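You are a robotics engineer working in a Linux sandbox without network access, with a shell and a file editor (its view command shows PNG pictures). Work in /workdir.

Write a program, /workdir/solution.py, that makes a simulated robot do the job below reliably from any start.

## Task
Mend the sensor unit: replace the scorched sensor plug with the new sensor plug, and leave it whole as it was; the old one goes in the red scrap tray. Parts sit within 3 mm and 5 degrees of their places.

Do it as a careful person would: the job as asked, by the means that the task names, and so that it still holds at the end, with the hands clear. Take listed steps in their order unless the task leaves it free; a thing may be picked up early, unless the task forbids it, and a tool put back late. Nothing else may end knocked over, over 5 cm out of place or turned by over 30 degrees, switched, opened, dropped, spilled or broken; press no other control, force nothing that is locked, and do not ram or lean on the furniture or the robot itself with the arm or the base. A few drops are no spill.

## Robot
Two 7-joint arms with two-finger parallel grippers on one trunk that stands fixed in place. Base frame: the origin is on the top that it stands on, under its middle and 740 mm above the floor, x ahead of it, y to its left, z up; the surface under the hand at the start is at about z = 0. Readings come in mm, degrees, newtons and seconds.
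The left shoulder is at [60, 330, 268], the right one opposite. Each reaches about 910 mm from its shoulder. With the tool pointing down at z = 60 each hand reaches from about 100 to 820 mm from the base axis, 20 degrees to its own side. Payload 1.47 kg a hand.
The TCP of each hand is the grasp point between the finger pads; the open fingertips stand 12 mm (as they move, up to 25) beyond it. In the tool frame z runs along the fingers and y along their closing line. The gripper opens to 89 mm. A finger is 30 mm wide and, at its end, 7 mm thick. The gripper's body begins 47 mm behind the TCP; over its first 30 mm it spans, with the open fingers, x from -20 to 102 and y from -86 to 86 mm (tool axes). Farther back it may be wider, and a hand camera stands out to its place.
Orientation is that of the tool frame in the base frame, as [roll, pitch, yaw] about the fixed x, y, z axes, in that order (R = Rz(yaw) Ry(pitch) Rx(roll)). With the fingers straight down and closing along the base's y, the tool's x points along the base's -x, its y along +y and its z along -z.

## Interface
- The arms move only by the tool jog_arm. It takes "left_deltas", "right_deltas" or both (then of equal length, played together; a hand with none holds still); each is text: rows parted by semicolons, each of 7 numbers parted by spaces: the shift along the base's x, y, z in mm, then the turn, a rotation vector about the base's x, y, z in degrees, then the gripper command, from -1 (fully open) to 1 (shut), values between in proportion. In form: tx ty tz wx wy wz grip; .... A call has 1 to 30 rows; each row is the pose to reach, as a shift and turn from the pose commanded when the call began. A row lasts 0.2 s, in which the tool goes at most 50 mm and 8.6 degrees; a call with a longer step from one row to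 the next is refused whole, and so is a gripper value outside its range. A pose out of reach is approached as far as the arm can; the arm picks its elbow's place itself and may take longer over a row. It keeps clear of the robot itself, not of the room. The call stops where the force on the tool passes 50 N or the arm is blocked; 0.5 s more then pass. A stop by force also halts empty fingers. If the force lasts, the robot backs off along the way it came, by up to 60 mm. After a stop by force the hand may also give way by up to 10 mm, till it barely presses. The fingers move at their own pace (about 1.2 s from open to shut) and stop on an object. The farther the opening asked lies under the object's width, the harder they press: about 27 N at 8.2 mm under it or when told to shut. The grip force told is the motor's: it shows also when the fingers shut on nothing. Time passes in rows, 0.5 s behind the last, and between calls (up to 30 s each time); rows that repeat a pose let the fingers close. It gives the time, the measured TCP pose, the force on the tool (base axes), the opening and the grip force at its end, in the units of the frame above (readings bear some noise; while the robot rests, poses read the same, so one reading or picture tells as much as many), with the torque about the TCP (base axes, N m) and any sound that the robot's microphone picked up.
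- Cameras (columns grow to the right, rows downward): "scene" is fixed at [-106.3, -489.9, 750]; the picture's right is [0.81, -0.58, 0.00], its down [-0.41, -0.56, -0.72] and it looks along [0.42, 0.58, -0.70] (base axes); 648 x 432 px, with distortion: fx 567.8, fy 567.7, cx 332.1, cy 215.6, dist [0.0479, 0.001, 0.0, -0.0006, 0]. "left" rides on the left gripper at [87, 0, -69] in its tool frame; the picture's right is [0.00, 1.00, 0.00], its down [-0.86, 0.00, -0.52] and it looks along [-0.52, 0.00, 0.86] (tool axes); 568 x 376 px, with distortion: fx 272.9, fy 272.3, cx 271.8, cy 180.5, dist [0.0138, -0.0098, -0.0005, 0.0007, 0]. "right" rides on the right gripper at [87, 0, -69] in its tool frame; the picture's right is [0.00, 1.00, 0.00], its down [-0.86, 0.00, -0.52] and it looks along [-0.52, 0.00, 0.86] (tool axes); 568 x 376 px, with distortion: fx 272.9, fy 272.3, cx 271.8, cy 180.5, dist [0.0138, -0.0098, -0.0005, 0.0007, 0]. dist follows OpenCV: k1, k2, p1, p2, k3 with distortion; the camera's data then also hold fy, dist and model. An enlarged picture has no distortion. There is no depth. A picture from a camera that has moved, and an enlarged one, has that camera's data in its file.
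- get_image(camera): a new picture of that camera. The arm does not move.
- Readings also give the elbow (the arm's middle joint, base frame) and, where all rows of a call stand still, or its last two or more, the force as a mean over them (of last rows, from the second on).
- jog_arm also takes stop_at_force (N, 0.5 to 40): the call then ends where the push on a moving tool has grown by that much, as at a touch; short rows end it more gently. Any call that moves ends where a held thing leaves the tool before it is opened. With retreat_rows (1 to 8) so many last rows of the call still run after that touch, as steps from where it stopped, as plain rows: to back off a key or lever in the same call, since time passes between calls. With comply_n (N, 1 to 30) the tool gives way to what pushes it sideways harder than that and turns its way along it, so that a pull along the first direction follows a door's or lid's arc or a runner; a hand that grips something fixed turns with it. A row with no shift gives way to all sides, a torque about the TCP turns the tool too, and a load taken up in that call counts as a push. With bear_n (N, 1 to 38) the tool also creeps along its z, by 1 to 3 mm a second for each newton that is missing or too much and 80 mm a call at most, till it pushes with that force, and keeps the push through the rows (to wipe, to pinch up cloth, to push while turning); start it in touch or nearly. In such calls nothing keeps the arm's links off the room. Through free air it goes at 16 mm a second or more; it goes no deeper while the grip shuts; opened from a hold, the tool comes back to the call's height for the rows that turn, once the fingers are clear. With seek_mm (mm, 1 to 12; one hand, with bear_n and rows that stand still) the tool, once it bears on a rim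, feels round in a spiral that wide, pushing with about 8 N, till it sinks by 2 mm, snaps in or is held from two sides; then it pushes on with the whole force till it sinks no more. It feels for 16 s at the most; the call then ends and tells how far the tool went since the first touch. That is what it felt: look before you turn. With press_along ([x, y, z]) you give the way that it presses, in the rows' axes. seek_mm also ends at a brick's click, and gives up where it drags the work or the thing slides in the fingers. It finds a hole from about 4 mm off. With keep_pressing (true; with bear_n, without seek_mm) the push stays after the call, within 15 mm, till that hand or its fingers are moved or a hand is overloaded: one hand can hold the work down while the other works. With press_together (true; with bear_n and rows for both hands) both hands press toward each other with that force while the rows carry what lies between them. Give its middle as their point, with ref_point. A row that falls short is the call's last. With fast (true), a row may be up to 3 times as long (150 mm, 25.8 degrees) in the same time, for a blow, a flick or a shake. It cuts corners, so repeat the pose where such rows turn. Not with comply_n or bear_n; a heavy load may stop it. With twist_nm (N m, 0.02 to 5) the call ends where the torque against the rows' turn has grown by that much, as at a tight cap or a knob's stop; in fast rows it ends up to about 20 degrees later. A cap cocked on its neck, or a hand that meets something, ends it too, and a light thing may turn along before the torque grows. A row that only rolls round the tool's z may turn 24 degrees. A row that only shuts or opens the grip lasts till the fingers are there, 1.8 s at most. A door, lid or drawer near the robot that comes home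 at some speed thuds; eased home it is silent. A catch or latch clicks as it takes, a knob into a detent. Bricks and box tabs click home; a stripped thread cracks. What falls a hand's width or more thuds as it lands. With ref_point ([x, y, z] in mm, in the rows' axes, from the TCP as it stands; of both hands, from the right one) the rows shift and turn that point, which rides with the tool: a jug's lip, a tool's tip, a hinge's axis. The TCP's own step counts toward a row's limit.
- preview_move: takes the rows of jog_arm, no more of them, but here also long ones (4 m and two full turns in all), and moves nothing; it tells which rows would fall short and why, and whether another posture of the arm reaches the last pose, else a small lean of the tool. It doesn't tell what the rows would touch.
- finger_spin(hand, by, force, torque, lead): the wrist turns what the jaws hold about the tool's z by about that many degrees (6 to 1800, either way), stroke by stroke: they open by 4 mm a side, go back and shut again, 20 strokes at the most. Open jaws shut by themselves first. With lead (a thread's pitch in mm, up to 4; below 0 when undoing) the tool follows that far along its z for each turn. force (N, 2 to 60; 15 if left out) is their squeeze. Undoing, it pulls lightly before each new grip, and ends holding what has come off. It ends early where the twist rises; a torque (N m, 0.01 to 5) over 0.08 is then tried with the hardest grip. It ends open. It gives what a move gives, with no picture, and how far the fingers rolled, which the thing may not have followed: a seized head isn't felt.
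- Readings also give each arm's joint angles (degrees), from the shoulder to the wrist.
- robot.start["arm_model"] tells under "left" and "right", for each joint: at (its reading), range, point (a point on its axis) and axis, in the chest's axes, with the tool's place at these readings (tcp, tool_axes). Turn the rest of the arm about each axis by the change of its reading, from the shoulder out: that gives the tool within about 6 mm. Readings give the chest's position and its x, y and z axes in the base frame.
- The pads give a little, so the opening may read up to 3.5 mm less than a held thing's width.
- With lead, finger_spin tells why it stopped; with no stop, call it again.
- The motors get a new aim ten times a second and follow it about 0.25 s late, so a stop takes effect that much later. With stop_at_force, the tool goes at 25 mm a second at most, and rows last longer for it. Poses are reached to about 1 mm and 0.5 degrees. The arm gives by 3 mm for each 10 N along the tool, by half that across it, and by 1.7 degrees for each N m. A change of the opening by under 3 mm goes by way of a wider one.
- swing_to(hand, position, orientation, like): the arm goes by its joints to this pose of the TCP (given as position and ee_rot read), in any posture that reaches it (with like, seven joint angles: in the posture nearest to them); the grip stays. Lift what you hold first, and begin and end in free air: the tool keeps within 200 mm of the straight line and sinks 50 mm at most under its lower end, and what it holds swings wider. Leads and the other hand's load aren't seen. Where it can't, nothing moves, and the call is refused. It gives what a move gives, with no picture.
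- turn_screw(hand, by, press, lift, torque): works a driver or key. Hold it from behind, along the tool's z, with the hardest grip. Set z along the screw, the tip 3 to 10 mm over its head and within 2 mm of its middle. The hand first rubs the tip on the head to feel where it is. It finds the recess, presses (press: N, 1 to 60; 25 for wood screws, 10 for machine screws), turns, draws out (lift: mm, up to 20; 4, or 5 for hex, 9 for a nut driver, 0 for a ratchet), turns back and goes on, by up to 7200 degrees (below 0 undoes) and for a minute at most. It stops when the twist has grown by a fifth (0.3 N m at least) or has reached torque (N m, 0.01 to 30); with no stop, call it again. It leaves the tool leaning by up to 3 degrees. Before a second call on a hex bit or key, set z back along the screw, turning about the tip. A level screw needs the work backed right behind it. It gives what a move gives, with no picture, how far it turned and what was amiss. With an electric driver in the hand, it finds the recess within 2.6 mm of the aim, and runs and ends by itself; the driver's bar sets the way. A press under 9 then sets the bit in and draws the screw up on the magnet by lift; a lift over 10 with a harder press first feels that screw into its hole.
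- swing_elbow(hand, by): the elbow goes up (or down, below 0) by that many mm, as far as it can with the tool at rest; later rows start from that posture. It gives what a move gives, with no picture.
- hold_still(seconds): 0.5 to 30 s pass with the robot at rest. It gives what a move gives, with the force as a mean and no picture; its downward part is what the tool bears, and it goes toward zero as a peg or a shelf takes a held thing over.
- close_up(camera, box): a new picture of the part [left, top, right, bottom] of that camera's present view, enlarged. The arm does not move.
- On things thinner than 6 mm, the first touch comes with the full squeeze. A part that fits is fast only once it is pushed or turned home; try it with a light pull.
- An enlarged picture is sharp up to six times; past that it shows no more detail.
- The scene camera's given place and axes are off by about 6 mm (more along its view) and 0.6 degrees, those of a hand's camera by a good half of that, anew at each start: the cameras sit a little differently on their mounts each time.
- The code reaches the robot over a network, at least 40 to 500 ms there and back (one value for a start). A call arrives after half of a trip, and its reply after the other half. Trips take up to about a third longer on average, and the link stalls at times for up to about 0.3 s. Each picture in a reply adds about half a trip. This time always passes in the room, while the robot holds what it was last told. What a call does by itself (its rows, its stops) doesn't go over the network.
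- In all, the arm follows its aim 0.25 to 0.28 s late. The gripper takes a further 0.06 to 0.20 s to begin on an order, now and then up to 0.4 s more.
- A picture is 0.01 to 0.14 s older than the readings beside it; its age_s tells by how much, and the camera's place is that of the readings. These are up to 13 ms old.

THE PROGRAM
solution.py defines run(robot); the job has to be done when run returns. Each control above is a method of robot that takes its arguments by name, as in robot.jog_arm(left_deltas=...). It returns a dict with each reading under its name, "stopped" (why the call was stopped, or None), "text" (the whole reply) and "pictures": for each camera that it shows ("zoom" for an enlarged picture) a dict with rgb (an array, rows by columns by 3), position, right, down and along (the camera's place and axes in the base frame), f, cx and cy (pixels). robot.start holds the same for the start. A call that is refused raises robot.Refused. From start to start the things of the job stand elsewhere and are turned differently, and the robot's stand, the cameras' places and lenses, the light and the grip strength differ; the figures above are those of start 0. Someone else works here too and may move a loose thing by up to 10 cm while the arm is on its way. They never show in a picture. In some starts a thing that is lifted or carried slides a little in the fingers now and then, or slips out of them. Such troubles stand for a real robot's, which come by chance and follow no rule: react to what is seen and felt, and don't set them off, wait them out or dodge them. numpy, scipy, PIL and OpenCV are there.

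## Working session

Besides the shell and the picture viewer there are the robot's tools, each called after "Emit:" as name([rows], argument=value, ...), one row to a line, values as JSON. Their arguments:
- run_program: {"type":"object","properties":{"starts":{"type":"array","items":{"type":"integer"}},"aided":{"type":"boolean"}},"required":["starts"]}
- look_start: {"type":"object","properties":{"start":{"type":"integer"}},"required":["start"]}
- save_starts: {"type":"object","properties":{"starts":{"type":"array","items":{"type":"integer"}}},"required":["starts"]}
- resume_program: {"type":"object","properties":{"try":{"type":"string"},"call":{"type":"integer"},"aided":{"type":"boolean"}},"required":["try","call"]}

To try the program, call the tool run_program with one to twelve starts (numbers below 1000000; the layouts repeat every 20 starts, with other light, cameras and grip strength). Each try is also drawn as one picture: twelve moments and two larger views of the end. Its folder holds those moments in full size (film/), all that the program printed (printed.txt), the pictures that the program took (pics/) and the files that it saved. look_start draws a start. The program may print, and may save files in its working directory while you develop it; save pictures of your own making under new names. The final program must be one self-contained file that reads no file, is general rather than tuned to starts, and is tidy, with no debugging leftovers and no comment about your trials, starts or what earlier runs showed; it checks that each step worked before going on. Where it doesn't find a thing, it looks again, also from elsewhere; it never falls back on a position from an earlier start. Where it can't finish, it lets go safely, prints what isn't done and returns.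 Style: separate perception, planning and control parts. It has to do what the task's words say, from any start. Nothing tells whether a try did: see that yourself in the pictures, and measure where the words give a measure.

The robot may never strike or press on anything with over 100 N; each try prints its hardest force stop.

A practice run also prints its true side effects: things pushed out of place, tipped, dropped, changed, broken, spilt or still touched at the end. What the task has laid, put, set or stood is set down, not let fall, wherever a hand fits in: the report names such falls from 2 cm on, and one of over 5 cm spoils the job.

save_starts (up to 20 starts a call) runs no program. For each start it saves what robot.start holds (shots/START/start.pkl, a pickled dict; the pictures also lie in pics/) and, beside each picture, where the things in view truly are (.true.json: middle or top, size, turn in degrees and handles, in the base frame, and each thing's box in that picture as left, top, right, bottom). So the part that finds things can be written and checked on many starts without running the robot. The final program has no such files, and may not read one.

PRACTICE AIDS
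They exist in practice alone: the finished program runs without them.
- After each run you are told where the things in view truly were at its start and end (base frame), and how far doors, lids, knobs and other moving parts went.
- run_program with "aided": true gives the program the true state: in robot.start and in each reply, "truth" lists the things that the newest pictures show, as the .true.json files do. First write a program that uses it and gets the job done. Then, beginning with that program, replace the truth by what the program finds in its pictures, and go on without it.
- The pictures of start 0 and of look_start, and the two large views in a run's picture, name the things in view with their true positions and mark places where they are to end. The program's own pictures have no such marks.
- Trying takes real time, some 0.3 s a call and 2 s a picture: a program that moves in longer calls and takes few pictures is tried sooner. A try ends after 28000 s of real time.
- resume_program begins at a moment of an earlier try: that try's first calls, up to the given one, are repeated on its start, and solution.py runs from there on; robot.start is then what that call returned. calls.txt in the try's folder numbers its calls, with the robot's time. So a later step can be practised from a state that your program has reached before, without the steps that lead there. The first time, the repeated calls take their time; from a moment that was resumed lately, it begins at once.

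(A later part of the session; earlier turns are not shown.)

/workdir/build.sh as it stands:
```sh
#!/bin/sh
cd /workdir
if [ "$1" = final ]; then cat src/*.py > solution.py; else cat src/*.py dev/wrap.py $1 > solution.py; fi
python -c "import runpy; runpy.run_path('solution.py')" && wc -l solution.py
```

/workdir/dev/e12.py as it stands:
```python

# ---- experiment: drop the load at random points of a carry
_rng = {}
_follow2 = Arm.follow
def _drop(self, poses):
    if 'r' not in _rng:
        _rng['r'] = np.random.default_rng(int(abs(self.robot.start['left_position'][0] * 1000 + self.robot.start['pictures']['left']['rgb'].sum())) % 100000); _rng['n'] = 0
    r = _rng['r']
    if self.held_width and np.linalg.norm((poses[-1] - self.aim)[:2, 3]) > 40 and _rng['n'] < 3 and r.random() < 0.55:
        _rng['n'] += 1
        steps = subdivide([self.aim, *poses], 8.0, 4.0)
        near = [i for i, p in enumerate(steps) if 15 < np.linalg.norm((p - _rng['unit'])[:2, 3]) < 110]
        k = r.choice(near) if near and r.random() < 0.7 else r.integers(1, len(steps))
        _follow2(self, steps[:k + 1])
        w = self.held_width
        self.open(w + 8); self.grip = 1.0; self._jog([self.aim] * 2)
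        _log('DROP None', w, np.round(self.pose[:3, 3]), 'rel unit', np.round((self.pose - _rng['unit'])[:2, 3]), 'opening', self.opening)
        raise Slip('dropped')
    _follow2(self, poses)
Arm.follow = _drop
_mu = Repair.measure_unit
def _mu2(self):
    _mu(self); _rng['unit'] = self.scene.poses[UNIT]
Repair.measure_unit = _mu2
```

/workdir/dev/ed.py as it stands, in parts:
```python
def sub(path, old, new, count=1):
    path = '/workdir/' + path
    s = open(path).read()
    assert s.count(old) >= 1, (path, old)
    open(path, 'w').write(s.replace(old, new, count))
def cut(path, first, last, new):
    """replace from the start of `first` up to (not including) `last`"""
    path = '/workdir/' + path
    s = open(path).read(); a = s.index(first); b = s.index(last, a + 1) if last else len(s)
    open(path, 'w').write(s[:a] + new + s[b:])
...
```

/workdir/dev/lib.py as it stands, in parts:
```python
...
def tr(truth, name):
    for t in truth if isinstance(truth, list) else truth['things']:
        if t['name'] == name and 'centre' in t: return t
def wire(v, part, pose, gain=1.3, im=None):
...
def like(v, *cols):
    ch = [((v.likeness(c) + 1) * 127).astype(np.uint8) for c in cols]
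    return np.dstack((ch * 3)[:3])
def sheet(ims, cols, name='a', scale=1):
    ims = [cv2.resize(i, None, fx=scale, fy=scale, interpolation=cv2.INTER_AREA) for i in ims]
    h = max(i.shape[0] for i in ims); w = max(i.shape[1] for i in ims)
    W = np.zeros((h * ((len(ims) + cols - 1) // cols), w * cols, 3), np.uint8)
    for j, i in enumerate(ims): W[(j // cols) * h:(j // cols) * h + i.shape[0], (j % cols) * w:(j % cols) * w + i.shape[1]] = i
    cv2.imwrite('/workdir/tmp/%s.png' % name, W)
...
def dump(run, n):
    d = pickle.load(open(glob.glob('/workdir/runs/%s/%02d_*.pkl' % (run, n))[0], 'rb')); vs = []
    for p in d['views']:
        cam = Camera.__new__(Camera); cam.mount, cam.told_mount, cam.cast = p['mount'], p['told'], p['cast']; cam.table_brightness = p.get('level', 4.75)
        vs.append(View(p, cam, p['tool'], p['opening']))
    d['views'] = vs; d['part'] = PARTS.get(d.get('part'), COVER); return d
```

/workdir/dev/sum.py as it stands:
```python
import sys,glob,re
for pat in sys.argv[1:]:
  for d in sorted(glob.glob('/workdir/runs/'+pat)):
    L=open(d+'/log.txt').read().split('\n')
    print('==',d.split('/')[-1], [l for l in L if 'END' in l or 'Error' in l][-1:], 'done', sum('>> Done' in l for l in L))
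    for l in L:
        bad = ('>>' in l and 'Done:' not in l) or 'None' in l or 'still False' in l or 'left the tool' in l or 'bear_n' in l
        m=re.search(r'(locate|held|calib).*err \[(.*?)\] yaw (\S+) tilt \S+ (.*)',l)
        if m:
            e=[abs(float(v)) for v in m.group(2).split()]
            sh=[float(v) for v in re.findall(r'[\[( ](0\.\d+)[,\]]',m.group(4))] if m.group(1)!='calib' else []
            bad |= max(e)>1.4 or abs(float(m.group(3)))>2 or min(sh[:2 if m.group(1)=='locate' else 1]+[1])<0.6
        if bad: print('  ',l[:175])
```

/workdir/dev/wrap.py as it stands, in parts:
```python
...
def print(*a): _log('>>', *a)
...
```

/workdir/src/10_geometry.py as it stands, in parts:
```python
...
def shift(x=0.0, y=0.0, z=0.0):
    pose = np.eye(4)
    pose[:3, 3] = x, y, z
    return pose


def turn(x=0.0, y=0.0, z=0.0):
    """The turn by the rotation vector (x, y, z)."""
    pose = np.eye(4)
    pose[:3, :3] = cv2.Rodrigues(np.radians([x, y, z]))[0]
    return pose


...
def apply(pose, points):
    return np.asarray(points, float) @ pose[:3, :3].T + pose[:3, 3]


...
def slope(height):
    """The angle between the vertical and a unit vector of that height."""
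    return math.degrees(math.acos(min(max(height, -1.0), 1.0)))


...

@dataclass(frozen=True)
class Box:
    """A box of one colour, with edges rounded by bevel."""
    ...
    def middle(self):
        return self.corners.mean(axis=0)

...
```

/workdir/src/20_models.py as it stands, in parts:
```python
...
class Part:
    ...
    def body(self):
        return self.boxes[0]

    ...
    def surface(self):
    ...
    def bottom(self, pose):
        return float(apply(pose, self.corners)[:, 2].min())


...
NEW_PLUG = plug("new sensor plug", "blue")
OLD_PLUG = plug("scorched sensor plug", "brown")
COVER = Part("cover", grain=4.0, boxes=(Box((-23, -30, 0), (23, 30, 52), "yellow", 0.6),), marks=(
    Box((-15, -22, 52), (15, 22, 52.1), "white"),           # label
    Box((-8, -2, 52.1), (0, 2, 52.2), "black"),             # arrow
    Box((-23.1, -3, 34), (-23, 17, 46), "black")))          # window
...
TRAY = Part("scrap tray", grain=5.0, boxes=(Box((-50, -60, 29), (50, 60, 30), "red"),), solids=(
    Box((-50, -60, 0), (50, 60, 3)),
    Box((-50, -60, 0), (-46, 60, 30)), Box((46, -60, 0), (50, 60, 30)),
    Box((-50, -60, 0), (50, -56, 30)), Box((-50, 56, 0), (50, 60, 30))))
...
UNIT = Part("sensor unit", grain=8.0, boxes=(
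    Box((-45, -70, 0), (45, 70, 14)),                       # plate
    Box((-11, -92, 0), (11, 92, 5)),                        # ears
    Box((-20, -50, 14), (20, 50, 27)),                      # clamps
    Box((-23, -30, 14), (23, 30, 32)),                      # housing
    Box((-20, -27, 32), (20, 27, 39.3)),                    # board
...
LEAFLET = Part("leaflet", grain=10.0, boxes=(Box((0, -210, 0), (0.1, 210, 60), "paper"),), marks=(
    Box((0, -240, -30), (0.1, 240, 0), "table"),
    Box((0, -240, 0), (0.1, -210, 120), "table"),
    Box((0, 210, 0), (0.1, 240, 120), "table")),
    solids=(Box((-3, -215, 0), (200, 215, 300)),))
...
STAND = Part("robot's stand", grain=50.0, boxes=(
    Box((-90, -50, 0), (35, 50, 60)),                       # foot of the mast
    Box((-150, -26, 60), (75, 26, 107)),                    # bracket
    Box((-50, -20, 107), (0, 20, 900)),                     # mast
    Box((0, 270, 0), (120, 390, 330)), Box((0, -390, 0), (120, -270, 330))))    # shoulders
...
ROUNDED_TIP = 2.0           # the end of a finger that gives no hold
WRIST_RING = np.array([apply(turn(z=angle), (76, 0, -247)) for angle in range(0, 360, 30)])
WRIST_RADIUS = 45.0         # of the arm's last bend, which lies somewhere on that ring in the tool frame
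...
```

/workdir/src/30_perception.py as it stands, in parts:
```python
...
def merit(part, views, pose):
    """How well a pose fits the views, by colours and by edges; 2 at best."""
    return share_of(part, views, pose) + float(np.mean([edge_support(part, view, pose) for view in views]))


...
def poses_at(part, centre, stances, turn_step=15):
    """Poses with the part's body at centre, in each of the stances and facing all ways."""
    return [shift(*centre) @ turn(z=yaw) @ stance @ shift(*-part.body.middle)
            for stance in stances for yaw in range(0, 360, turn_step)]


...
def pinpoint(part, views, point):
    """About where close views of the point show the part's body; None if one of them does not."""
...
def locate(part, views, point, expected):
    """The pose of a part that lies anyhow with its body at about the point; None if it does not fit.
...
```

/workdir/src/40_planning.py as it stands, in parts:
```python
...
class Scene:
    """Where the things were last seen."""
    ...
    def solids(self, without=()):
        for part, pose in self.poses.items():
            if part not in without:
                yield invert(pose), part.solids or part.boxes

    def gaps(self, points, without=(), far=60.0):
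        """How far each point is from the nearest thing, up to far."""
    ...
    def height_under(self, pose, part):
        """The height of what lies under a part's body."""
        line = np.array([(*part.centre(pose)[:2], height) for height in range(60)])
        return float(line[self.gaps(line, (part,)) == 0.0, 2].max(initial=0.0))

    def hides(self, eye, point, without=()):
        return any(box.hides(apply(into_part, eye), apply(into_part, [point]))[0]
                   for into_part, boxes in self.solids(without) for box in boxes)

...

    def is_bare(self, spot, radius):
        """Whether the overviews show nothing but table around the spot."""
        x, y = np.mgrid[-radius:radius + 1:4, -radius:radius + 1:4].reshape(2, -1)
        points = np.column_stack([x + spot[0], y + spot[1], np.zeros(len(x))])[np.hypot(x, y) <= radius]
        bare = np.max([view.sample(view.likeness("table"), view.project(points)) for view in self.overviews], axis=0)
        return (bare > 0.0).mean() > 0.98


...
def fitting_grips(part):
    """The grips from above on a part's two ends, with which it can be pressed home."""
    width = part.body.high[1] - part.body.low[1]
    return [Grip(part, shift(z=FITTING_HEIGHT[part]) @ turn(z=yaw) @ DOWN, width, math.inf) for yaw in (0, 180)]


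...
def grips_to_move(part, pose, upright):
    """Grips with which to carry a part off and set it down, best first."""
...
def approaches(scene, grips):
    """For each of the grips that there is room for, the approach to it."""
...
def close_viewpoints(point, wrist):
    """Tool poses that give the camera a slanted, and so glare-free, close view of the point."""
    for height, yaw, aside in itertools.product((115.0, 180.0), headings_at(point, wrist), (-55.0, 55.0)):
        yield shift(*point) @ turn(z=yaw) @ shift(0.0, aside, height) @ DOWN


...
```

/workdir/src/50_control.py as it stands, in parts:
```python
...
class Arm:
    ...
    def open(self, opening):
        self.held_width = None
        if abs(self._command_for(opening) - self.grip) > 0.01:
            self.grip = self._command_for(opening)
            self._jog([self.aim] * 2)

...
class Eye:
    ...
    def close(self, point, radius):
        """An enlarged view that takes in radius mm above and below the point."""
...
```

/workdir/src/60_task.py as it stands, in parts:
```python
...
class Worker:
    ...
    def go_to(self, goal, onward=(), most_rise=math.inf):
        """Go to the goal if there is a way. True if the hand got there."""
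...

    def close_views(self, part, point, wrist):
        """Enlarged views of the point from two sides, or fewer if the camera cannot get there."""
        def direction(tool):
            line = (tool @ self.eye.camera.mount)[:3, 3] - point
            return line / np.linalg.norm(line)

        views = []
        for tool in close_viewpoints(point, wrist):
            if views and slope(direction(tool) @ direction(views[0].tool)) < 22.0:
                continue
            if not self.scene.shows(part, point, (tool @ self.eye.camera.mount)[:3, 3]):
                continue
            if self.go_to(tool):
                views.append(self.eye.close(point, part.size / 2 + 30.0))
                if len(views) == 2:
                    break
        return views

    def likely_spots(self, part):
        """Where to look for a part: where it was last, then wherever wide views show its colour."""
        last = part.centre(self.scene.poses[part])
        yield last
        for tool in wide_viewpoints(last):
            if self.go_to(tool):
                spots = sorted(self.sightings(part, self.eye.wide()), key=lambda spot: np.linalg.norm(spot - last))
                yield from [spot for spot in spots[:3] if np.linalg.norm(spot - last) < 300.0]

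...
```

Emit:
run_program(starts=[0,1,3,5,9,12,13,17], aided=true)

```text
start 0: the program ran to its end; ended at 383 s after 289 calls; force stops 0; side effects: none; picture: runs/027_start0/film.png
truly, at the start (base frame, mm): new sensor plug middle [350.0, 173.0, 19.0], turned -55.0 degrees; unit cover middle [205.0, -40.0, 58.0], turned -90.0 degrees; sensor unit leaflet middle [450.0, -81.0, 133.0], turned -96.0 degrees; red scrap tray middle [215.0, -240.0, 15.0], turned -90.0 degrees; sensor board middle [267.0, -423.0, 17.0], turned -91.0 degrees; sensor board middle [267.0, -497.0, 17.0], turned -87.0 degrees; board rest middle [225.0, -460.0, 6.0], turned -90.0 degrees
truly, at the end (base frame, mm): new sensor plug middle [350.0, 173.0, 19.0], turned -55.0 degrees; unit cover middle [221.0, 140.0, 26.0], turned -72.0 degrees; scorched sensor plug middle [202.0, -170.0, 12.0], turned -29.0 degrees; red scrap tray top [215.0, -240.0, 3.0], turned -90.0 degrees; sensor board middle [267.0, -497.0, 17.0], turned -87.0 degrees; sensor unit leaflet middle [450.0, -81.0, 133.0], turned -96.0 degrees; sensor board middle [183.0, -497.0, 17.0], turned -93.0 degrees; board carrier middle [200.0, -720.0, 31.0], turned -90.0 degrees; clamp bar middle [320.0, -720.0, 17.0], turned -90.0 degrees; bar rest middle [320.0, -720.0, 6.0], turned -90.0 degrees; board rest middle [225.0, -460.0, 6.0], turned -90.0 degrees; carrier leaflet middle [504.0, -720.0, 133.0], turned -90.0 degrees; sensor board middle [267.0, -423.0, 17.0], turned -91.0 degrees; sensor board middle [183.0, -423.0, 17.0], turned -88.0 degrees

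start 1: the program ran to its end; ended at 467 s after 275 calls; force stops 0; side effects: none; picture: runs/027_start1/film.png
truly, at the start (base frame, mm): new sensor plug middle [240.0, -95.0, 19.0], turned -105.0 degrees; unit cover middle [305.0, 10.0, 58.0], turned -90.0 degrees; red scrap tray top [315.0, -190.0, 3.0], turned -90.0 degrees; sensor board middle [367.0, -373.0, 17.0], turned -91.0 degrees; sensor board middle [367.0, -447.0, 17.0], turned -87.0 degrees; board rest middle [325.0, -410.0, 6.0], turned -90.0 degrees; sensor board middle [283.0, -373.0, 17.0], turned -88.0 degrees; sensor unit leaflet middle [535.0, -90.0, 133.0], turned -91.0 degrees; sensor board middle [283.0, -447.0, 17.0], turned -93.0 degrees; red scrap tray middle [315.0, -190.0, 15.0], turned -90.0 degrees; carrier leaflet middle [604.0, -670.0, 133.0], turned -90.0 degrees; clamp bar middle [420.0, -670.0, 17.0], turned -90.0 degrees; bar rest middle [420.0, -670.0, 6.0], turned -90.0 degrees
truly, at the end (base frame, mm): new sensor plug middle [304.0, 10.0, 59.0], turned -90.0 degrees; unit cover middle [305.0, 10.0, 58.0], turned -90.0 degrees; scorched sensor plug middle [312.0, -188.0, 23.0], turned -102.0 degrees; red scrap tray top [315.0, -190.0, 3.0], turned -90.0 degrees; sensor unit leaflet middle [535.0, -90.0, 133.0], turned -91.0 degrees; red scrap tray middle [315.0, -190.0, 15.0], turned -90.0 degrees; board carrier middle [300.0, -670.0, 31.0], turned -90.0 degrees; sensor board middle [283.0, -447.0, 17.0], turned -93.0 degrees; clamp bar middle [420.0, -670.0, 17.0], turned -90.0 degrees; sensor board middle [283.0, -373.0, 17.0], turned -88.0 degrees; sensor board middle [367.0, -373.0, 17.0], turned -91.0 degrees; sensor board middle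 [367.0, -447.0, 17.0], turned -87.0 degrees; bar rest middle [420.0, -670.0, 6.0], turned -90.0 degrees; board rest middle [325.0, -410.0, 6.0], turned -90.0 degrees

start 3: the program ran to its end; ended at 266 s after 177 calls; force stops 0; side effects: none; picture: runs/027_start3/film.png
truly, at the start (base frame, mm): new sensor plug middle [214.0, 171.0, 19.0], turned -73.0 degrees; unit cover middle [205.0, -40.0, 58.0], turned -90.0 degrees; sensor unit leaflet middle [436.0, -56.0, 133.0], turned -91.0 degrees; sensor board middle [267.0, -423.0, 17.0], turned -91.0 degrees; red scrap tray middle [215.0, -240.0, 15.0], turned -90.0 degrees; sensor board middle [183.0, -423.0, 17.0], turned -88.0 degrees; sensor board middle [267.0, -497.0, 17.0], turned -87.0 degrees; board rest middle [225.0, -460.0, 6.0], turned -90.0 degrees; sensor board middle [183.0, -497.0, 17.0], turned -93.0 degrees
truly, at the end (base frame, mm): new sensor plug middle [204.0, -40.0, 59.0], turned -90.0 degrees; unit cover middle [205.0, -40.0, 58.0], turned -90.0 degrees; scorched sensor plug middle [217.0, -240.0, 23.0], turned -95.0 degrees; red scrap tray top [215.0, -240.0, 3.0], turned -90.0 degrees; sensor unit leaflet middle [436.0, -56.0, 133.0], turned -91.0 degrees; red scrap tray middle [215.0, -240.0, 15.0], turned -90.0 degrees; sensor board middle [267.0, -497.0, 17.0], turned -87.0 degrees; sensor board middle [183.0, -497.0, 17.0], turned -93.0 degrees; board carrier middle [200.0, -720.0, 31.0], turned -90.0 degrees; clamp bar middle [320.0, -720.0, 17.0], turned -90.0 degrees; board rest middle [225.0, -460.0, 6.0], turned -90.0 degrees; bar rest middle [320.0, -720.0, 6.0], turned -90.0 degrees; carrier leaflet middle [504.0, -720.0, 133.0], turned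 -90.0 degrees; sensor board middle [267.0, -423.0, 17.0], turned -91.0 degrees; sensor board middle [183.0, -423.0, 17.0], turned -88.0 degrees

start 5: the program ran to its end; ended at 664 s after 356 calls; force stops 0; side effects: none; picture: runs/027_start5/film.png
truly, at the start (base frame, mm): new sensor plug middle [300.0, 125.0, 19.0], turned -125.0 degrees; unit cover middle [205.0, 10.0, 58.0], turned -90.0 degrees; red scrap tray top [215.0, -190.0, 3.0], turned -90.0 degrees; sensor unit leaflet middle [493.0, 48.0, 133.0], turned -98.0 degrees; red scrap tray middle [215.0, -190.0, 15.0], turned -90.0 degrees; sensor board middle [267.0, -373.0, 17.0], turned -91.0 degrees; sensor board middle [183.0, -373.0, 17.0], turned -88.0 degrees; sensor board middle [267.0, -447.0, 17.0], turned -87.0 degrees; board rest middle [225.0, -410.0, 6.0], turned -90.0 degrees
truly, at the end (base frame, mm): new sensor plug middle [204.0, 10.0, 59.0], turned -90.0 degrees; unit cover middle [205.0, 10.0, 58.0], turned -90.0 degrees; scorched sensor plug middle [219.0, -187.0, 23.0], turned -99.0 degrees; red scrap tray top [215.0, -190.0, 3.0], turned -90.0 degrees; sensor unit leaflet middle [493.0, 48.0, 133.0], turned -98.0 degrees; red scrap tray middle [215.0, -190.0, 15.0], turned -90.0 degrees; board carrier middle [200.0, -670.0, 31.0], turned -90.0 degrees; clamp bar middle [320.0, -670.0, 17.0], turned -90.0 degrees; bar rest middle [320.0, -670.0, 6.0], turned -90.0 degrees; carrier leaflet middle [504.0, -670.0, 133.0], turned -90.0 degrees; sensor board middle [267.0, -447.0, 17.0], turned -87.0 degrees; sensor board middle [183.0, -447.0, 17.0], turned -93.0 degrees; board rest middle [225.0, -410.0, 6.0], turned -90.0 degrees; sensor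 board middle [267.0, -373.0, 17.0], turned -91.0 degrees; sensor board middle [183.0, -373.0, 17.0], turned -88.0 degrees

start 9: the program ran to its end; ended at 700 s after 410 calls; force stops 0; side effects: none; picture: runs/027_start9/film.png
truly, at the start (base frame, mm): new sensor plug middle [101.0, 17.0, 19.0], turned -43.0 degrees; unit cover middle [255.0, 10.0, 58.0], turned -90.0 degrees; red scrap tray top [372.0, 11.0, 3.0], turned 21.0 degrees; sensor unit leaflet middle [563.0, 73.0, 133.0], turned -92.0 degrees; red scrap tray middle [372.0, 11.0, 15.0], turned 21.0 degrees; sensor board middle [317.0, -373.0, 17.0], turned -91.0 degrees; sensor board middle [233.0, -373.0, 17.0], turned -88.0 degrees; board rest middle [275.0, -410.0, 6.0], turned -90.0 degrees
truly, at the end (base frame, mm): new sensor plug middle [254.0, 10.0, 59.0], turned -91.0 degrees; unit cover middle [255.0, 10.0, 58.0], turned -90.0 degrees; scorched sensor plug middle [367.0, 7.0, 23.0], turned -76.0 degrees; red scrap tray top [372.0, 11.0, 3.0], turned 21.0 degrees; red scrap tray middle [372.0, 11.0, 15.0], turned 21.0 degrees; sensor unit leaflet middle [563.0, 73.0, 133.0], turned -92.0 degrees; board carrier middle [250.0, -670.0, 31.0], turned -90.0 degrees; clamp bar middle [370.0, -670.0, 17.0], turned -90.0 degrees; sensor board middle [233.0, -447.0, 17.0], turned -93.0 degrees; bar rest middle [370.0, -670.0, 6.0], turned -90.0 degrees; sensor board middle [317.0, -447.0, 17.0], turned -87.0 degrees; board rest middle [275.0, -410.0, 6.0], turned -90.0 degrees; carrier leaflet middle [554.0, -670.0, 133.0], turned -90.0 degrees; sensor board middle [233.0, -373.0, 17.0], turned -88.0 degrees; sensor board middle [317.0, -373.0, 17.0], turned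 -91.0 degrees

start 12: the program ran to its end; ended at 295 s after 203 calls; force stops 0; side effects: none; picture: runs/027_start12/film.png
truly, at the start (base frame, mm): new sensor plug middle [178.0, 5.0, 19.0], turned 79.0 degrees; unit cover middle [305.0, 10.0, 58.0], turned -90.0 degrees; red scrap tray top [315.0, -190.0, 3.0], turned -90.0 degrees; sensor unit leaflet middle [519.0, 90.0, 133.0], turned -83.0 degrees; red scrap tray middle [315.0, -190.0, 15.0], turned -90.0 degrees; sensor board middle [367.0, -373.0, 17.0], turned -91.0 degrees; sensor board middle [283.0, -373.0, 17.0], turned -88.0 degrees; board rest middle [325.0, -410.0, 6.0], turned -90.0 degrees; sensor board middle [367.0, -447.0, 17.0], turned -87.0 degrees; sensor board middle [283.0, -447.0, 17.0], turned -93.0 degrees
truly, at the end (base frame, mm): unit cover middle [305.0, 10.0, 58.0], turned -90.0 degrees; scorched sensor plug middle [319.0, -191.0, 23.0], turned -100.0 degrees; red scrap tray top [315.0, -190.0, 3.0], turned -90.0 degrees; sensor unit leaflet middle [519.0, 90.0, 133.0], turned -83.0 degrees; red scrap tray middle [315.0, -190.0, 15.0], turned -90.0 degrees; board carrier middle [300.0, -670.0, 31.0], turned -90.0 degrees; sensor board middle [283.0, -447.0, 17.0], turned -93.0 degrees; clamp bar middle [420.0, -670.0, 17.0], turned -90.0 degrees; sensor board middle [367.0, -447.0, 17.0], turned -87.0 degrees; bar rest middle [420.0, -670.0, 6.0], turned -90.0 degrees; board rest middle [325.0, -410.0, 6.0], turned -90.0 degrees; sensor board middle [283.0, -373.0, 17.0], turned -88.0 degrees; sensor board middle [367.0, -373.0, 17.0], turned -91.0 degrees

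start 13: the program ran to its end; ended at 702 s after 379 calls; force stops 0; side effects: none; picture: runs/027_start13/film.png
truly, at the start (base frame, mm): new sensor plug middle [104.0, 83.0, 19.0], turned 147.0 degrees; unit cover middle [205.0, 10.0, 58.0], turned -90.0 degrees; red scrap tray top [215.0, -190.0, 3.0], turned -90.0 degrees; sensor unit leaflet middle [440.0, 88.0, 133.0], turned -90.0 degrees; red scrap tray middle [215.0, -190.0, 15.0], turned -90.0 degrees; sensor board middle [267.0, -373.0, 17.0], turned -91.0 degrees; sensor board middle [183.0, -373.0, 17.0], turned -88.0 degrees; board rest middle [225.0, -410.0, 6.0], turned -90.0 degrees; sensor board middle [267.0, -447.0, 17.0], turned -87.0 degrees
truly, at the end (base frame, mm): unit cover middle [205.0, 10.0, 58.0], turned -90.0 degrees; scorched sensor plug middle [202.0, -196.0, 9.0], turned -67.0 degrees; red scrap tray top [215.0, -190.0, 3.0], turned -90.0 degrees; red scrap tray middle [215.0, -190.0, 15.0], turned -90.0 degrees; sensor unit leaflet middle [440.0, 88.0, 133.0], turned -90.0 degrees; board carrier middle [200.0, -670.0, 31.0], turned -90.0 degrees; clamp bar middle [320.0, -670.0, 17.0], turned -90.0 degrees; bar rest middle [320.0, -670.0, 6.0], turned -90.0 degrees; carrier leaflet middle [504.0, -670.0, 133.0], turned -90.0 degrees; sensor board middle [267.0, -447.0, 17.0], turned -87.0 degrees; sensor board middle [183.0, -447.0, 17.0], turned -93.0 degrees; sensor board middle [183.0, -373.0, 17.0], turned -88.0 degrees; sensor board middle [267.0, -373.0, 17.0], turned -91.0 degrees; board rest middle [225.0, -410.0, 6.0], turned -90.0 degrees

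start 17: the program ran to its end; ended at 548 s after 313 calls; force stops 0; side effects: none; picture: runs/027_start17/film.png
truly, at the start (base frame, mm): new sensor plug middle [132.0, 18.0, 19.0], turned -93.0 degrees; unit cover middle [255.0, 60.0, 58.0], turned -90.0 degrees; red scrap tray top [265.0, -140.0, 3.0], turned -90.0 degrees; sensor unit leaflet middle [468.0, 156.0, 133.0], turned -92.0 degrees; red scrap tray middle [265.0, -140.0, 15.0], turned -90.0 degrees; sensor board middle [317.0, -323.0, 17.0], turned -91.0 degrees; sensor board middle [233.0, -323.0, 17.0], turned -88.0 degrees; board rest middle [275.0, -360.0, 6.0], turned -90.0 degrees; sensor board middle [317.0, -397.0, 17.0], turned -87.0 degrees; sensor board middle [233.0, -397.0, 17.0], turned -93.0 degrees
truly, at the end (base frame, mm): unit cover middle [255.0, 60.0, 58.0], turned -90.0 degrees; scorched sensor plug middle [263.0, -145.0, 23.0], turned -94.0 degrees; red scrap tray top [265.0, -140.0, 3.0], turned -90.0 degrees; red scrap tray middle [265.0, -140.0, 15.0], turned -90.0 degrees; sensor unit leaflet middle [468.0, 156.0, 133.0], turned -92.0 degrees; board carrier middle [250.0, -620.0, 31.0], turned -90.0 degrees; clamp bar middle [370.0, -620.0, 17.0], turned -90.0 degrees; bar rest middle [370.0, -620.0, 6.0], turned -90.0 degrees; sensor board middle [233.0, -323.0, 17.0], turned -88.0 degrees; sensor board middle [317.0, -323.0, 17.0], turned -91.0 degrees; sensor board middle [233.0, -397.0, 17.0], turned -93.0 degrees; carrier leaflet middle [554.0, -620.0, 133.0], turned -90.0 degrees; sensor board middle [317.0, -397.0, 17.0], turned -87.0 degrees; board rest middle [275.0, -360.0, 6.0], turned -90.0 degrees
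```

```bash
cd /workdir && python dev/sum.py '027_*' | grep -v "Trying again: dropped\|SHORT None\|SWING None\|standing scrap" | cut -c1-150
```

```text
== 027_start0 [' 383.1 #289 END real 463s previews 65 j3 -70.4 46.5 j7 -166.2 91.3'] done 1
    130.1 #90 DROP None 24.2 [ 209. -125.  100.] rel unit [  4. -85.] opening 0.0
    146.1 #109 locate scorched None [ 149. -125.   90.] 3.2s 8
    163.3 #122 locate scorched None [ 192. -165.   16.] 3.1s 9
    175.6 #130 locate scorched None [ 188. -162.   10.] 6.7s 10
    197.3 #150 locate scorched None [ 193. -166.   18.] 3.9s 11
    223.2 #170 locate scorched None [ 190. -165.   16.] 3.9s 12
    301.7 #224 locate scorched None [229. 111.  74.] 2.0s 13
    378.9 #286 >> Stopped: the scorched sensor plug is nowhere to be seen. Not done: put the scorched plug in the scrap tray; fit the new plug; put th
== 027_start1 [' 467.1 #275 END real 532s previews 50 j3 -63.1 33.0 j7 -175.4 55.5'] done 4
    100.0 #57 DROP None 60.1 [250.  52. 147.] rel unit [-56.  42.] opening 0.0
    139.5 #88 locate cover [105.   91.2  30.1] hd -172.4 lean 90.0 | err [0.  0.2 0.1] yaw 124 tilt 90 [0.95, 1.0] 4.3s 5
    234.8 #143 DROP None 23.8 [252. -76.  93.] rel unit [-53. -86.] opening 0.0
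    256.3 #162 locate new sens [ 244.8 -108.8    8.4] hd 170.4 lean 118.0 | err [0.8 0.2 0.4] yaw 4 tilt 118 [0.8, 0.85] 2.7s 13
    285.3 #175 DROP None 12.3 [201. -72.  64.] rel unit [-104.  -83.] opening 0.0
    355.5 #221 locate cover [104.3  91.2  29.8] hd 7.7 lean 90.0 | err [-0.7  0.2 -0.2] yaw -56 tilt 90 [0.9, 0.99] 2.6s 19
== 027_start12 [' 294.6 #203 END real 363s previews 35 j3 -19.1 44.2 j7 -161.7 61.3'] done 4
     90.0 #59 DROP None 60.2 [273. 134. 146.] rel unit [-31. 124.] opening 0.0
    121.6 #83 DROP None 59.7 [268. 157.  76.] rel unit [-37. 147.] opening 0.0
== 027_start13 [' 701.7 #379 END real 760s previews 66 j3 -101.7 53.5 j7 -173.6 123.6'] done 4
    158.8 #90 DROP None 24.2 [210. -44.  99.] rel unit [  5. -54.] opening 0.1
    181.1 #109 locate scorched [ 223.1 -112.9    5.7] hd 34.0 lean 100.1 | err [-0.9  0.1  0.7] yaw 0 tilt 100 [0.79, 0.45] 2.4s 8
    298.1 #163 DROP None 24.0 [152.  48.  93.] rel unit [-53.  37.] opening 0.0
    505.6 #274 DROP None 60.0 [236. 106. 146.] rel unit [31. 96.] opening 0.0
    546.6 #299 still False -1.0 28
    546.6 #299 >> Trying again: the cover is no longer where it was.
== 027_start17 [' 547.6 #313 END real 667s previews 59 j3 -146.8 35.4 j7 -154.8 108.0'] done 4
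     92.9 #57 DROP None 60.1 [294.   0. 146.] rel unit [ 39. -60.] opening 0.0
    143.6 #89 DROP None 60.2 [331.  -1. 128.] rel unit [ 76. -61.] opening 0.0
    186.3 #113 DROP None 60.1 [329.  -0.  81.] rel unit [ 74. -60.] opening 0.1
    226.8 #134    jog_arm {} [400.0, -158.5, 73.5] w 0.1 F [0.1, 0.7, -0.4] ['heard: thud', 'stopped in row 20 (left hand): the held thing left the to
    226.8 #134 >> Trying again: the part slipped in the fingers.
    431.3 #262 HIGH None 272 [ 397. -169.   59.] [307. 421.  72.] hd -149 -> 71
== 027_start3 [' 265.8 #177 END real 324s previews 31 j3 -32.9 26.6 j7 -163.1 55.8'] done 4
== 027_start5 [' 663.4 #356 END real 726s previews 63 j3 -53.7 49.3 j7 -171.9 58.6'] done 4
    235.7 #125 DROP None 24.1 [300. 124.  58.] rel unit [ 95. 114.] opening 10.1
    359.2 #191 DROP None 60.1 [207.  18. 144.] rel unit [2. 8.] opening 0.0
    387.8 #214 locate cover [340.  174.3  30. ] hd 123.1 lean 90.0 | err [-0.  -0.7 -0. ] yaw 152 tilt 90 [1.0, 0.95] 3.7s 19
    469.7 #251 DROP None 59.9 [269.  96. 142.] rel unit [64. 86.] opening 0.2
== 027_start9 [' 699.9 #410 END real 796s previews 72 j3 -40.4 136.8 j7 -152.2 134.3'] done 4
    322.9 #187 DROP None 59.9 [240. -19. 144.] rel unit [-15. -29.] opening 0.1
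    420.6 #245 still False -0.98 23
    420.6 #245 >> Trying again: the cover is no longer where it was.
    473.8 #278 DROP None 60.0 [248.   5. 144.] rel unit [-7. -5.] opening 0.3
    521.1 #311 DROP None 60.1 [156.  18.  75.] rel unit [-99.   7.] opening 0.0
```

```bash
cd /workdir && cat > dev/t17.py <<'EOF'
exec(open('/workdir/dev/lib.py').read())
ims=[]
for n in (8,9,10,11):
    d=dump('027_start0',n)
    if n==9: print(tr(d['truth'],'scorched sensor plug'))
    for v in d['views']:
        ims.append(wire(v,OLD_PLUG,None,1.5)); ims.append(like(v,'brown','ribbon','black'))
sheet(ims,4,scale=0.6)
EOF
python dev/t17.py
```

```text
{'name': 'scorched sensor plug', 'centre': [202.0, -170.0, 12.0], 'size': [24.0, 14.0, 38.0], 'yaw': -29.0, 'tilt': 90, 'foot_top_z': [0.0, 24.0]}
```

View /workdir/tmp/a.png

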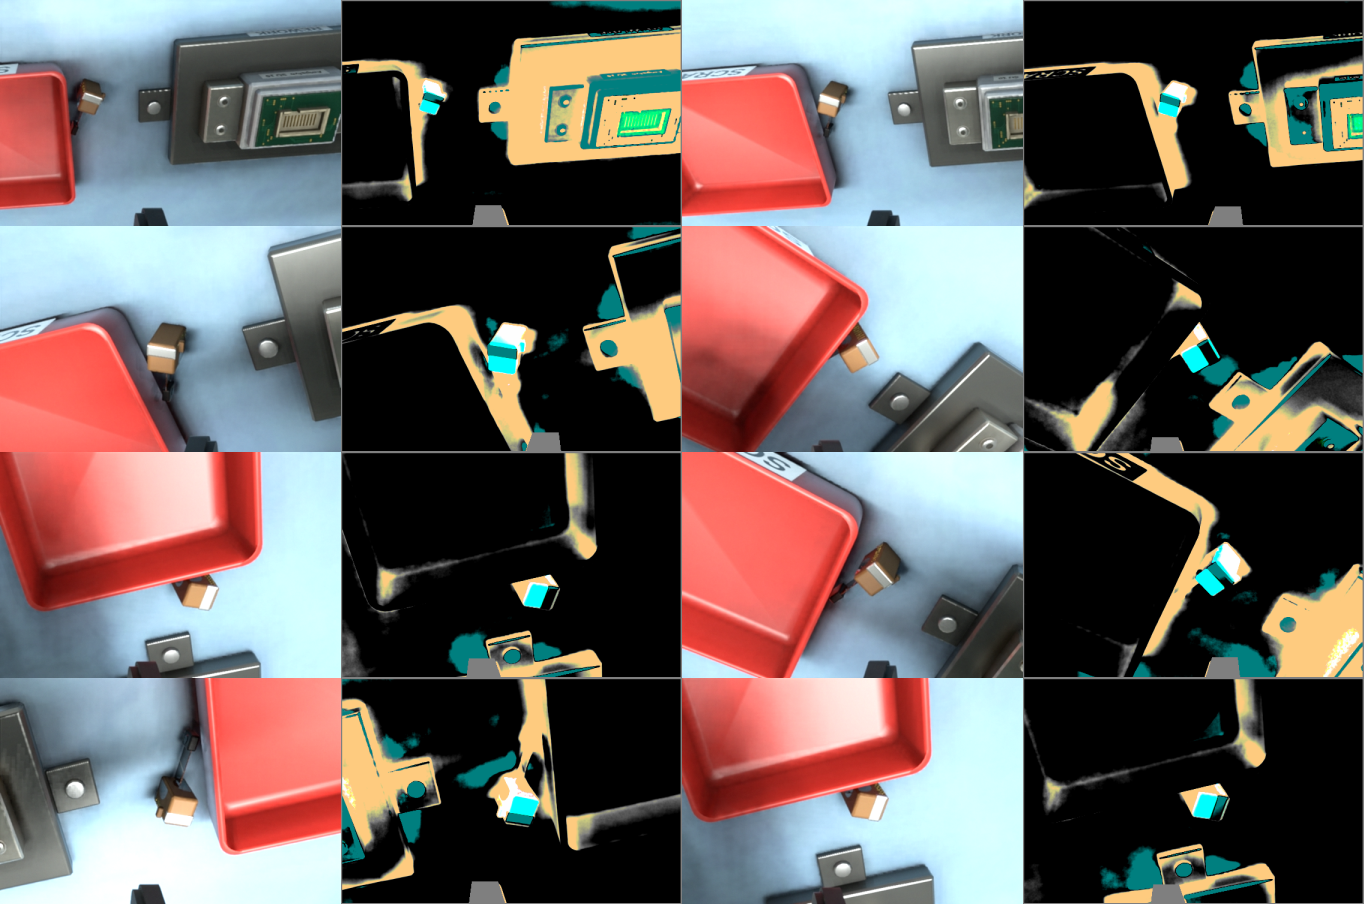

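```bash
cd /workdir && cat > dev/t18.py <<'EOF'
exec(open('/workdir/dev/lib.py').read())
from multiprocessing import Pool
def scene():
    s=Scene(); s.poses[UNIT]=shift(255,10); s.poses[TRAY]=shift(265,-190); s.poses[LEAFLET]=shift(460,0)@turn(y=27); return s
def sample(seed):
    r=np.random.default_rng(seed); s=scene(); part=OLD_PLUG
    while True:
        st=part.stances[r.integers(len(part.stances))]
        pose=poses_at(part,(r.uniform(190,320),r.uniform(-140,-20),0),[st],1)[r.integers(360)]
        pose=shift(z=-part.bottom(pose))@pose
        h=s.height_under(pose,part); pose=shift(z=h+0.2)@pose
        g=s.gaps(apply(pose,part.surface.points),(part,)).min()
        if g>0.1: return s,part,pose,h,g
def job(seed):
    s,part,pose,h,g=sample(seed); s.poses[part]=pose
    grips=(fitting_grips(part) if slope(pose[2,2])<30 else [])+grips_to_move(part,pose,False)
    return h,g,next(approaches(s,grips),None) is not None
if __name__=='__main__':
    with Pool(8) as p: R=np.array(p.map(job,range(160)))
    for name,m in (('on unit',R[:,0]>0),('gap<3',(R[:,0]==0)&(R[:,1]<3)),('3-8',(R[:,0]==0)&(R[:,1]>=3)&(R[:,1]<8)),('8-15',(R[:,0]==0)&(R[:,1]>=8)&(R[:,1]<15)),('>15',(R[:,0]==0)&(R[:,1]>=15))):
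        print(name,m.sum(),'grippable',R[m,2].sum())
EOF
time OMP_NUM_THREADS=1 python dev/t18.py
cat > dev/t19.py <<'EOF'
exec(open('/workdir/dev/lib.py').read())
a=dump('027_start0',9); b=dump('027_start0',11); c=dump('027_start0',10)
for vs in ([a['views'][0],b['views'][0]],[a['views'][0],c['views'][1]],[c['views'][1],b['views'][0]]):
    p=locate(OLD_PLUG,vs,pinpoint(OLD_PLUG,vs,a['point']),a['expected'])
    print(None if p is None else (apply(p,(-1,0,19)),slope(p[2,2]),merit(OLD_PLUG,vs,p)))
    if p is not None: pose=p
s=Scene(); s.poses[UNIT]=shift(205,-40); s.poses[TRAY]=shift(215,-240); s.poses[OLD_PLUG]=pose
print('gap',s.gaps(apply(pose,OLD_PLUG.surface.points),(OLD_PLUG,)).min())
ap=next(approaches(s,grips_to_move(OLD_PLUG,pose,False)),None); print(ap and (ap.grip.width,ap.grip.area,ap.opening,slope(-ap.goal[2,2])))
EOF
OMP_NUM_THREADS=1 python dev/t19.py
```

```text
on unit 60 grippable 60.0
gap<3 25 grippable 25.0
3-8 34 grippable 34.0
8-15 20 grippable 20.0
>15 21 grippable 21.0
(array([ 201.86, -170.45,   11.64]), 89.99999999999982, 1.4700893298024056)
None
(array([ 201.6 , -170.07,   12.06]), 89.99999999999866, 1.446055694567059)
gap 0.0
(np.float64(14.000000000000007), np.float64(80.0), np.float64(21.000000000000007), 4.999999999999189)
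real	4m42.052s
user	9m10.652s
sys	0m0.578s
```

```bash
cd /workdir && cat > tmp/edit.py <<'EOF'
exec(open('/workdir/dev/ed.py').read())
cut(L, "    def hides(self, eye, point, without=()):", "    def is_bare(self, spot, radius):", '''    def hides(self, eye, points, without=()):
        """Whether something stands between the eye and each point."""
        return np.any([box.hides(apply(into_part, eye), apply(into_part, points))
                       for into_part, boxes in self.solids(without) for box in boxes], axis=0)

    def shows(self, part, point, eye):
        """Whether the eye can see anything of a part at about that point."""
        return not self.hides(eye, point + 0.15 * (eye - point) + 9.0 * RING, (part,)).any()

    def hidden_share(self, part, point, eye):
        """How much the eye cannot see of the free room that a part at about that point may fill."""
        room = point + np.vstack([0.2 * RING, 0.4 * RING]) * part.size
        room = room[~self.hides(point, room, (part,))]
        return self.hides(eye, room, (part,)).sum() / max(len(room), 1)

    def is_decoy(self, eye, point):
        """Whether what is seen toward the point is only a drawing on the leaflet or the robot's stand."""
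        return self.hides(eye, [point], without=set(self.poses) - {LEAFLET, STAND})[0]

''')
EOF
cat dev/ed.py
```

```text
def sub(path, old, new, count=1):
    path = '/workdir/' + path
    s = open(path).read()
    assert s.count(old) >= 1, (path, old)
    open(path, 'w').write(s.replace(old, new, count))
def cut(path, first, last, new):
    """replace from the start of `first` up to (not including) `last`"""
    path = '/workdir/' + path
    s = open(path).read(); a = s.index(first); b = s.index(last, a + 1) if last else len(s)
    open(path, 'w').write(s[:a] + new + s[b:])
G, M, P, L, C, T = ['src/' + n + '.py' for n in ('10_geometry', '20_models', '30_perception', '40_planning', '50_control', '60_task')]
```

```bash
cd /workdir && sed -i 's/9.0 \* RING/12.0 * RING/' tmp/edit.py && cat >> tmp/edit.py <<'EOF'
sub(G, '''@dataclass(frozen=True)
class Box:''', '''RING = np.array([turn(z=angle)[:3, 0] for angle in range(0, 360, 30)])      # level unit vectors all round


@dataclass(frozen=True)
class Box:''')
sub(M, "WRIST_RING = np.array([apply(turn(z=angle), (76, 0, -247)) for angle in range(0, 360, 30)])", "WRIST_RING = 76.0 * RING + (0.0, 0.0, -247.0)")
cut(T, "    def close_views(self, part, point, wrist):", "    def likely_spots(self, part):", '''    def close_views(self, part, point, wrist):
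        """Enlarged views of the point from two open sides, or fewer if the camera cannot get there."""
        def eye(tool):
            return (tool @ self.eye.camera.mount)[:3, 3]

        def direction(tool):
            return (eye(tool) - point) / np.linalg.norm(eye(tool) - point)

        tools = [tool for tool in close_viewpoints(point, wrist) if self.scene.shows(part, point, eye(tool))]
        views = []
        for tool in sorted(tools, key=lambda tool: max(self.scene.hidden_share(part, point, eye(tool)), 0.1)):
            if all(slope(direction(tool) @ direction(view.tool)) > 22.0 for view in views) and self.go_to(tool):
                views.append(self.eye.close(point, part.size / 2 + 30.0))
                if len(views) == 2:
                    break
        return views

''')
EOF
python tmp/edit.py && cat > dev/t20.py <<'EOF'
exec(open('/workdir/dev/lib.py').read())
a=dump('027_start0',9); mount=a['views'][0].camera.mount
s=Scene(); s.poses[UNIT]=shift(205,-40); s.poses[TRAY]=shift(215,-240); s.poses[LEAFLET]=shift(390,-80)@turn(y=27)
for name,part,pt in (('wall',OLD_PLUG,a['point']),('socket',OLD_PLUG,np.array([205,-40,47.])),('tray',OLD_PLUG,np.array([215,-240,10.])),('cover seat',COVER,np.array([205,-40,58.])),('by plate',NEW_PLUG,np.array([140,-40,7.]))):
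    t0=time.time()
    print(name,[(round(s.hidden_share(part,pt,(t@mount)[:3,3]),2) if s.shows(part,pt,(t@mount)[:3,3]) else 'x') for t in list(close_viewpoints(pt,-60))[:14]],round(time.time()-t0,2))
EOF
python dev/t20.py | sed 's/np.float64//g'
```

```text
wall [(0.14), (0.0), (0.0), (0.0), (0.0), (0.0), (0.0), (0.0), (0.0), (0.14), (0.0), (0.0), (0.0), (0.0)] 0.06
socket [(0.0), (0.0), (0.0), (0.0), (0.0), (0.0), (0.0), (0.0), (0.0), (0.0), (0.0), (0.0), (0.0), (0.0)] 0.06
tray [(0.0), (0.0), (0.0), (0.0), (0.0), (0.0), (0.0), (0.0), (0.0), (0.0), (0.0), (0.0), (0.0), (0.0)] 0.06
cover seat [(0.0), (0.0), (0.0), (0.0), (0.0), (0.0), (0.0), (0.0), (0.0), (0.0), (0.0), (0.0), (0.0), (0.0)] 0.06
by plate [(0.0), (0.0), (0.0), (0.0), (0.04), (0.0), (0.0), (0.0), (0.04), (0.0), (0.04), (0.04), (0.0), (0.04)] 0.06
```

```bash
cd /workdir && cat > tmp/edit.py <<'EOF'
exec(open('/workdir/dev/ed.py').read())
sub(L, '''        room = point + np.vstack([0.2 * RING, 0.4 * RING]) * part.size
        room = room[~self.hides(point, room, (part,))]
''', '''        room = point + np.vstack([RING * radius for radius in (0.15, 0.3, 0.45)]) * part.size
        room[:, 2] = max(point[2] - part.body.middle[2], 0.0) + 4.0
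        room = room[~self.hides(point, room, (part,))]
''')
EOF
python tmp/edit.py; cat >> dev/t20.py <<'EOF'
for dy in (-5,0,5):
  s.poses[TRAY]=shift(215,-240+dy)
  print(dy,[[round(s.hidden_share(OLD_PLUG,d['point'],v.pose[:3,3]),2) for v in d['views']] for d in [dump('027_start0',n) for n in (9,10,11,12)]])
EOF
python dev/t20.py | sed 's/np.float64//g; s/[()]//g'
```

```text
wall [0.24, 0.0, 0.09, 0.0, 0.15, 0.15, 0.0, 0.0, 0.0, 0.24, 0.0, 0.09, 0.0, 0.0] 0.06
socket [0.0, 0.0, 0.0, 0.0, 0.0, 0.0, 0.0, 0.0, 0.0, 0.0, 0.0, 0.0, 0.0, 0.0] 0.06
tray [0.0, 0.0, 0.0, 0.0, 0.0, 0.0, 0.0, 0.0, 0.0, 0.0, 0.0, 0.0, 0.0, 0.0] 0.06
cover seat [0.0, 0.0, 0.0, 0.0, 0.0, 0.0, 0.0, 0.0, 0.0, 0.0, 0.0, 0.0, 0.0, 0.0] 0.06
by plate [0.0, 0.0, 0.0, 0.0, 0.06, 0.0, 0.0, 0.0, 0.06, 0.0, 0.06, 0.06, 0.0, 0.06] 0.06
-5 [[0.0, 0.09], [0.22, 0.0], [0.0, 0.14], [0.0, 0.14]]
0 [[0.0, 0.15], [0.3, 0.0], [0.0, 0.22], [0.0, 0.24]]
5 [[0.0, 0.25], [0.53, 0.0], [0.0, 0.25], [0.0, 0.25]]
```

```bash
cd /workdir && sed -i 's/eye(tool)), 0.1))/eye(tool)), 0.05))/' src/60_task.py && python - <<'EOF'
s=open('/workdir/dev/e12.py').read()
s=s.replace("_rng['n'] < 3 and r.random() < 0.55","_rng['n'] < 3 and r.random() < (0.12 if self.held_width > 40 else 0.75)")
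s=s.replace("15 < np.linalg.norm((p - _rng['unit'])[:2, 3]) < 110]","5 < np.linalg.norm((p - _rng['unit'])[:2, 3]) < 130]").replace("r.random() < 0.7 else","r.random() < 0.9 else")
open('/workdir/dev/e12.py','w').write(s)
EOF
./build.sh dev/e12.py; cat > dev/sum2.sh <<'EOF'
python dev/sum.py "$1" | grep -v "Trying again: dropped\|SHORT None\|SWING None\|standing scrap\|Trying again: the part slipped\|still False" | sed -E 's/ END real.*\]//; s/ +/ /g; s/opening 0.[0-9]//' | cut -c1-140
EOF
```

```text
1764 solution.py
```

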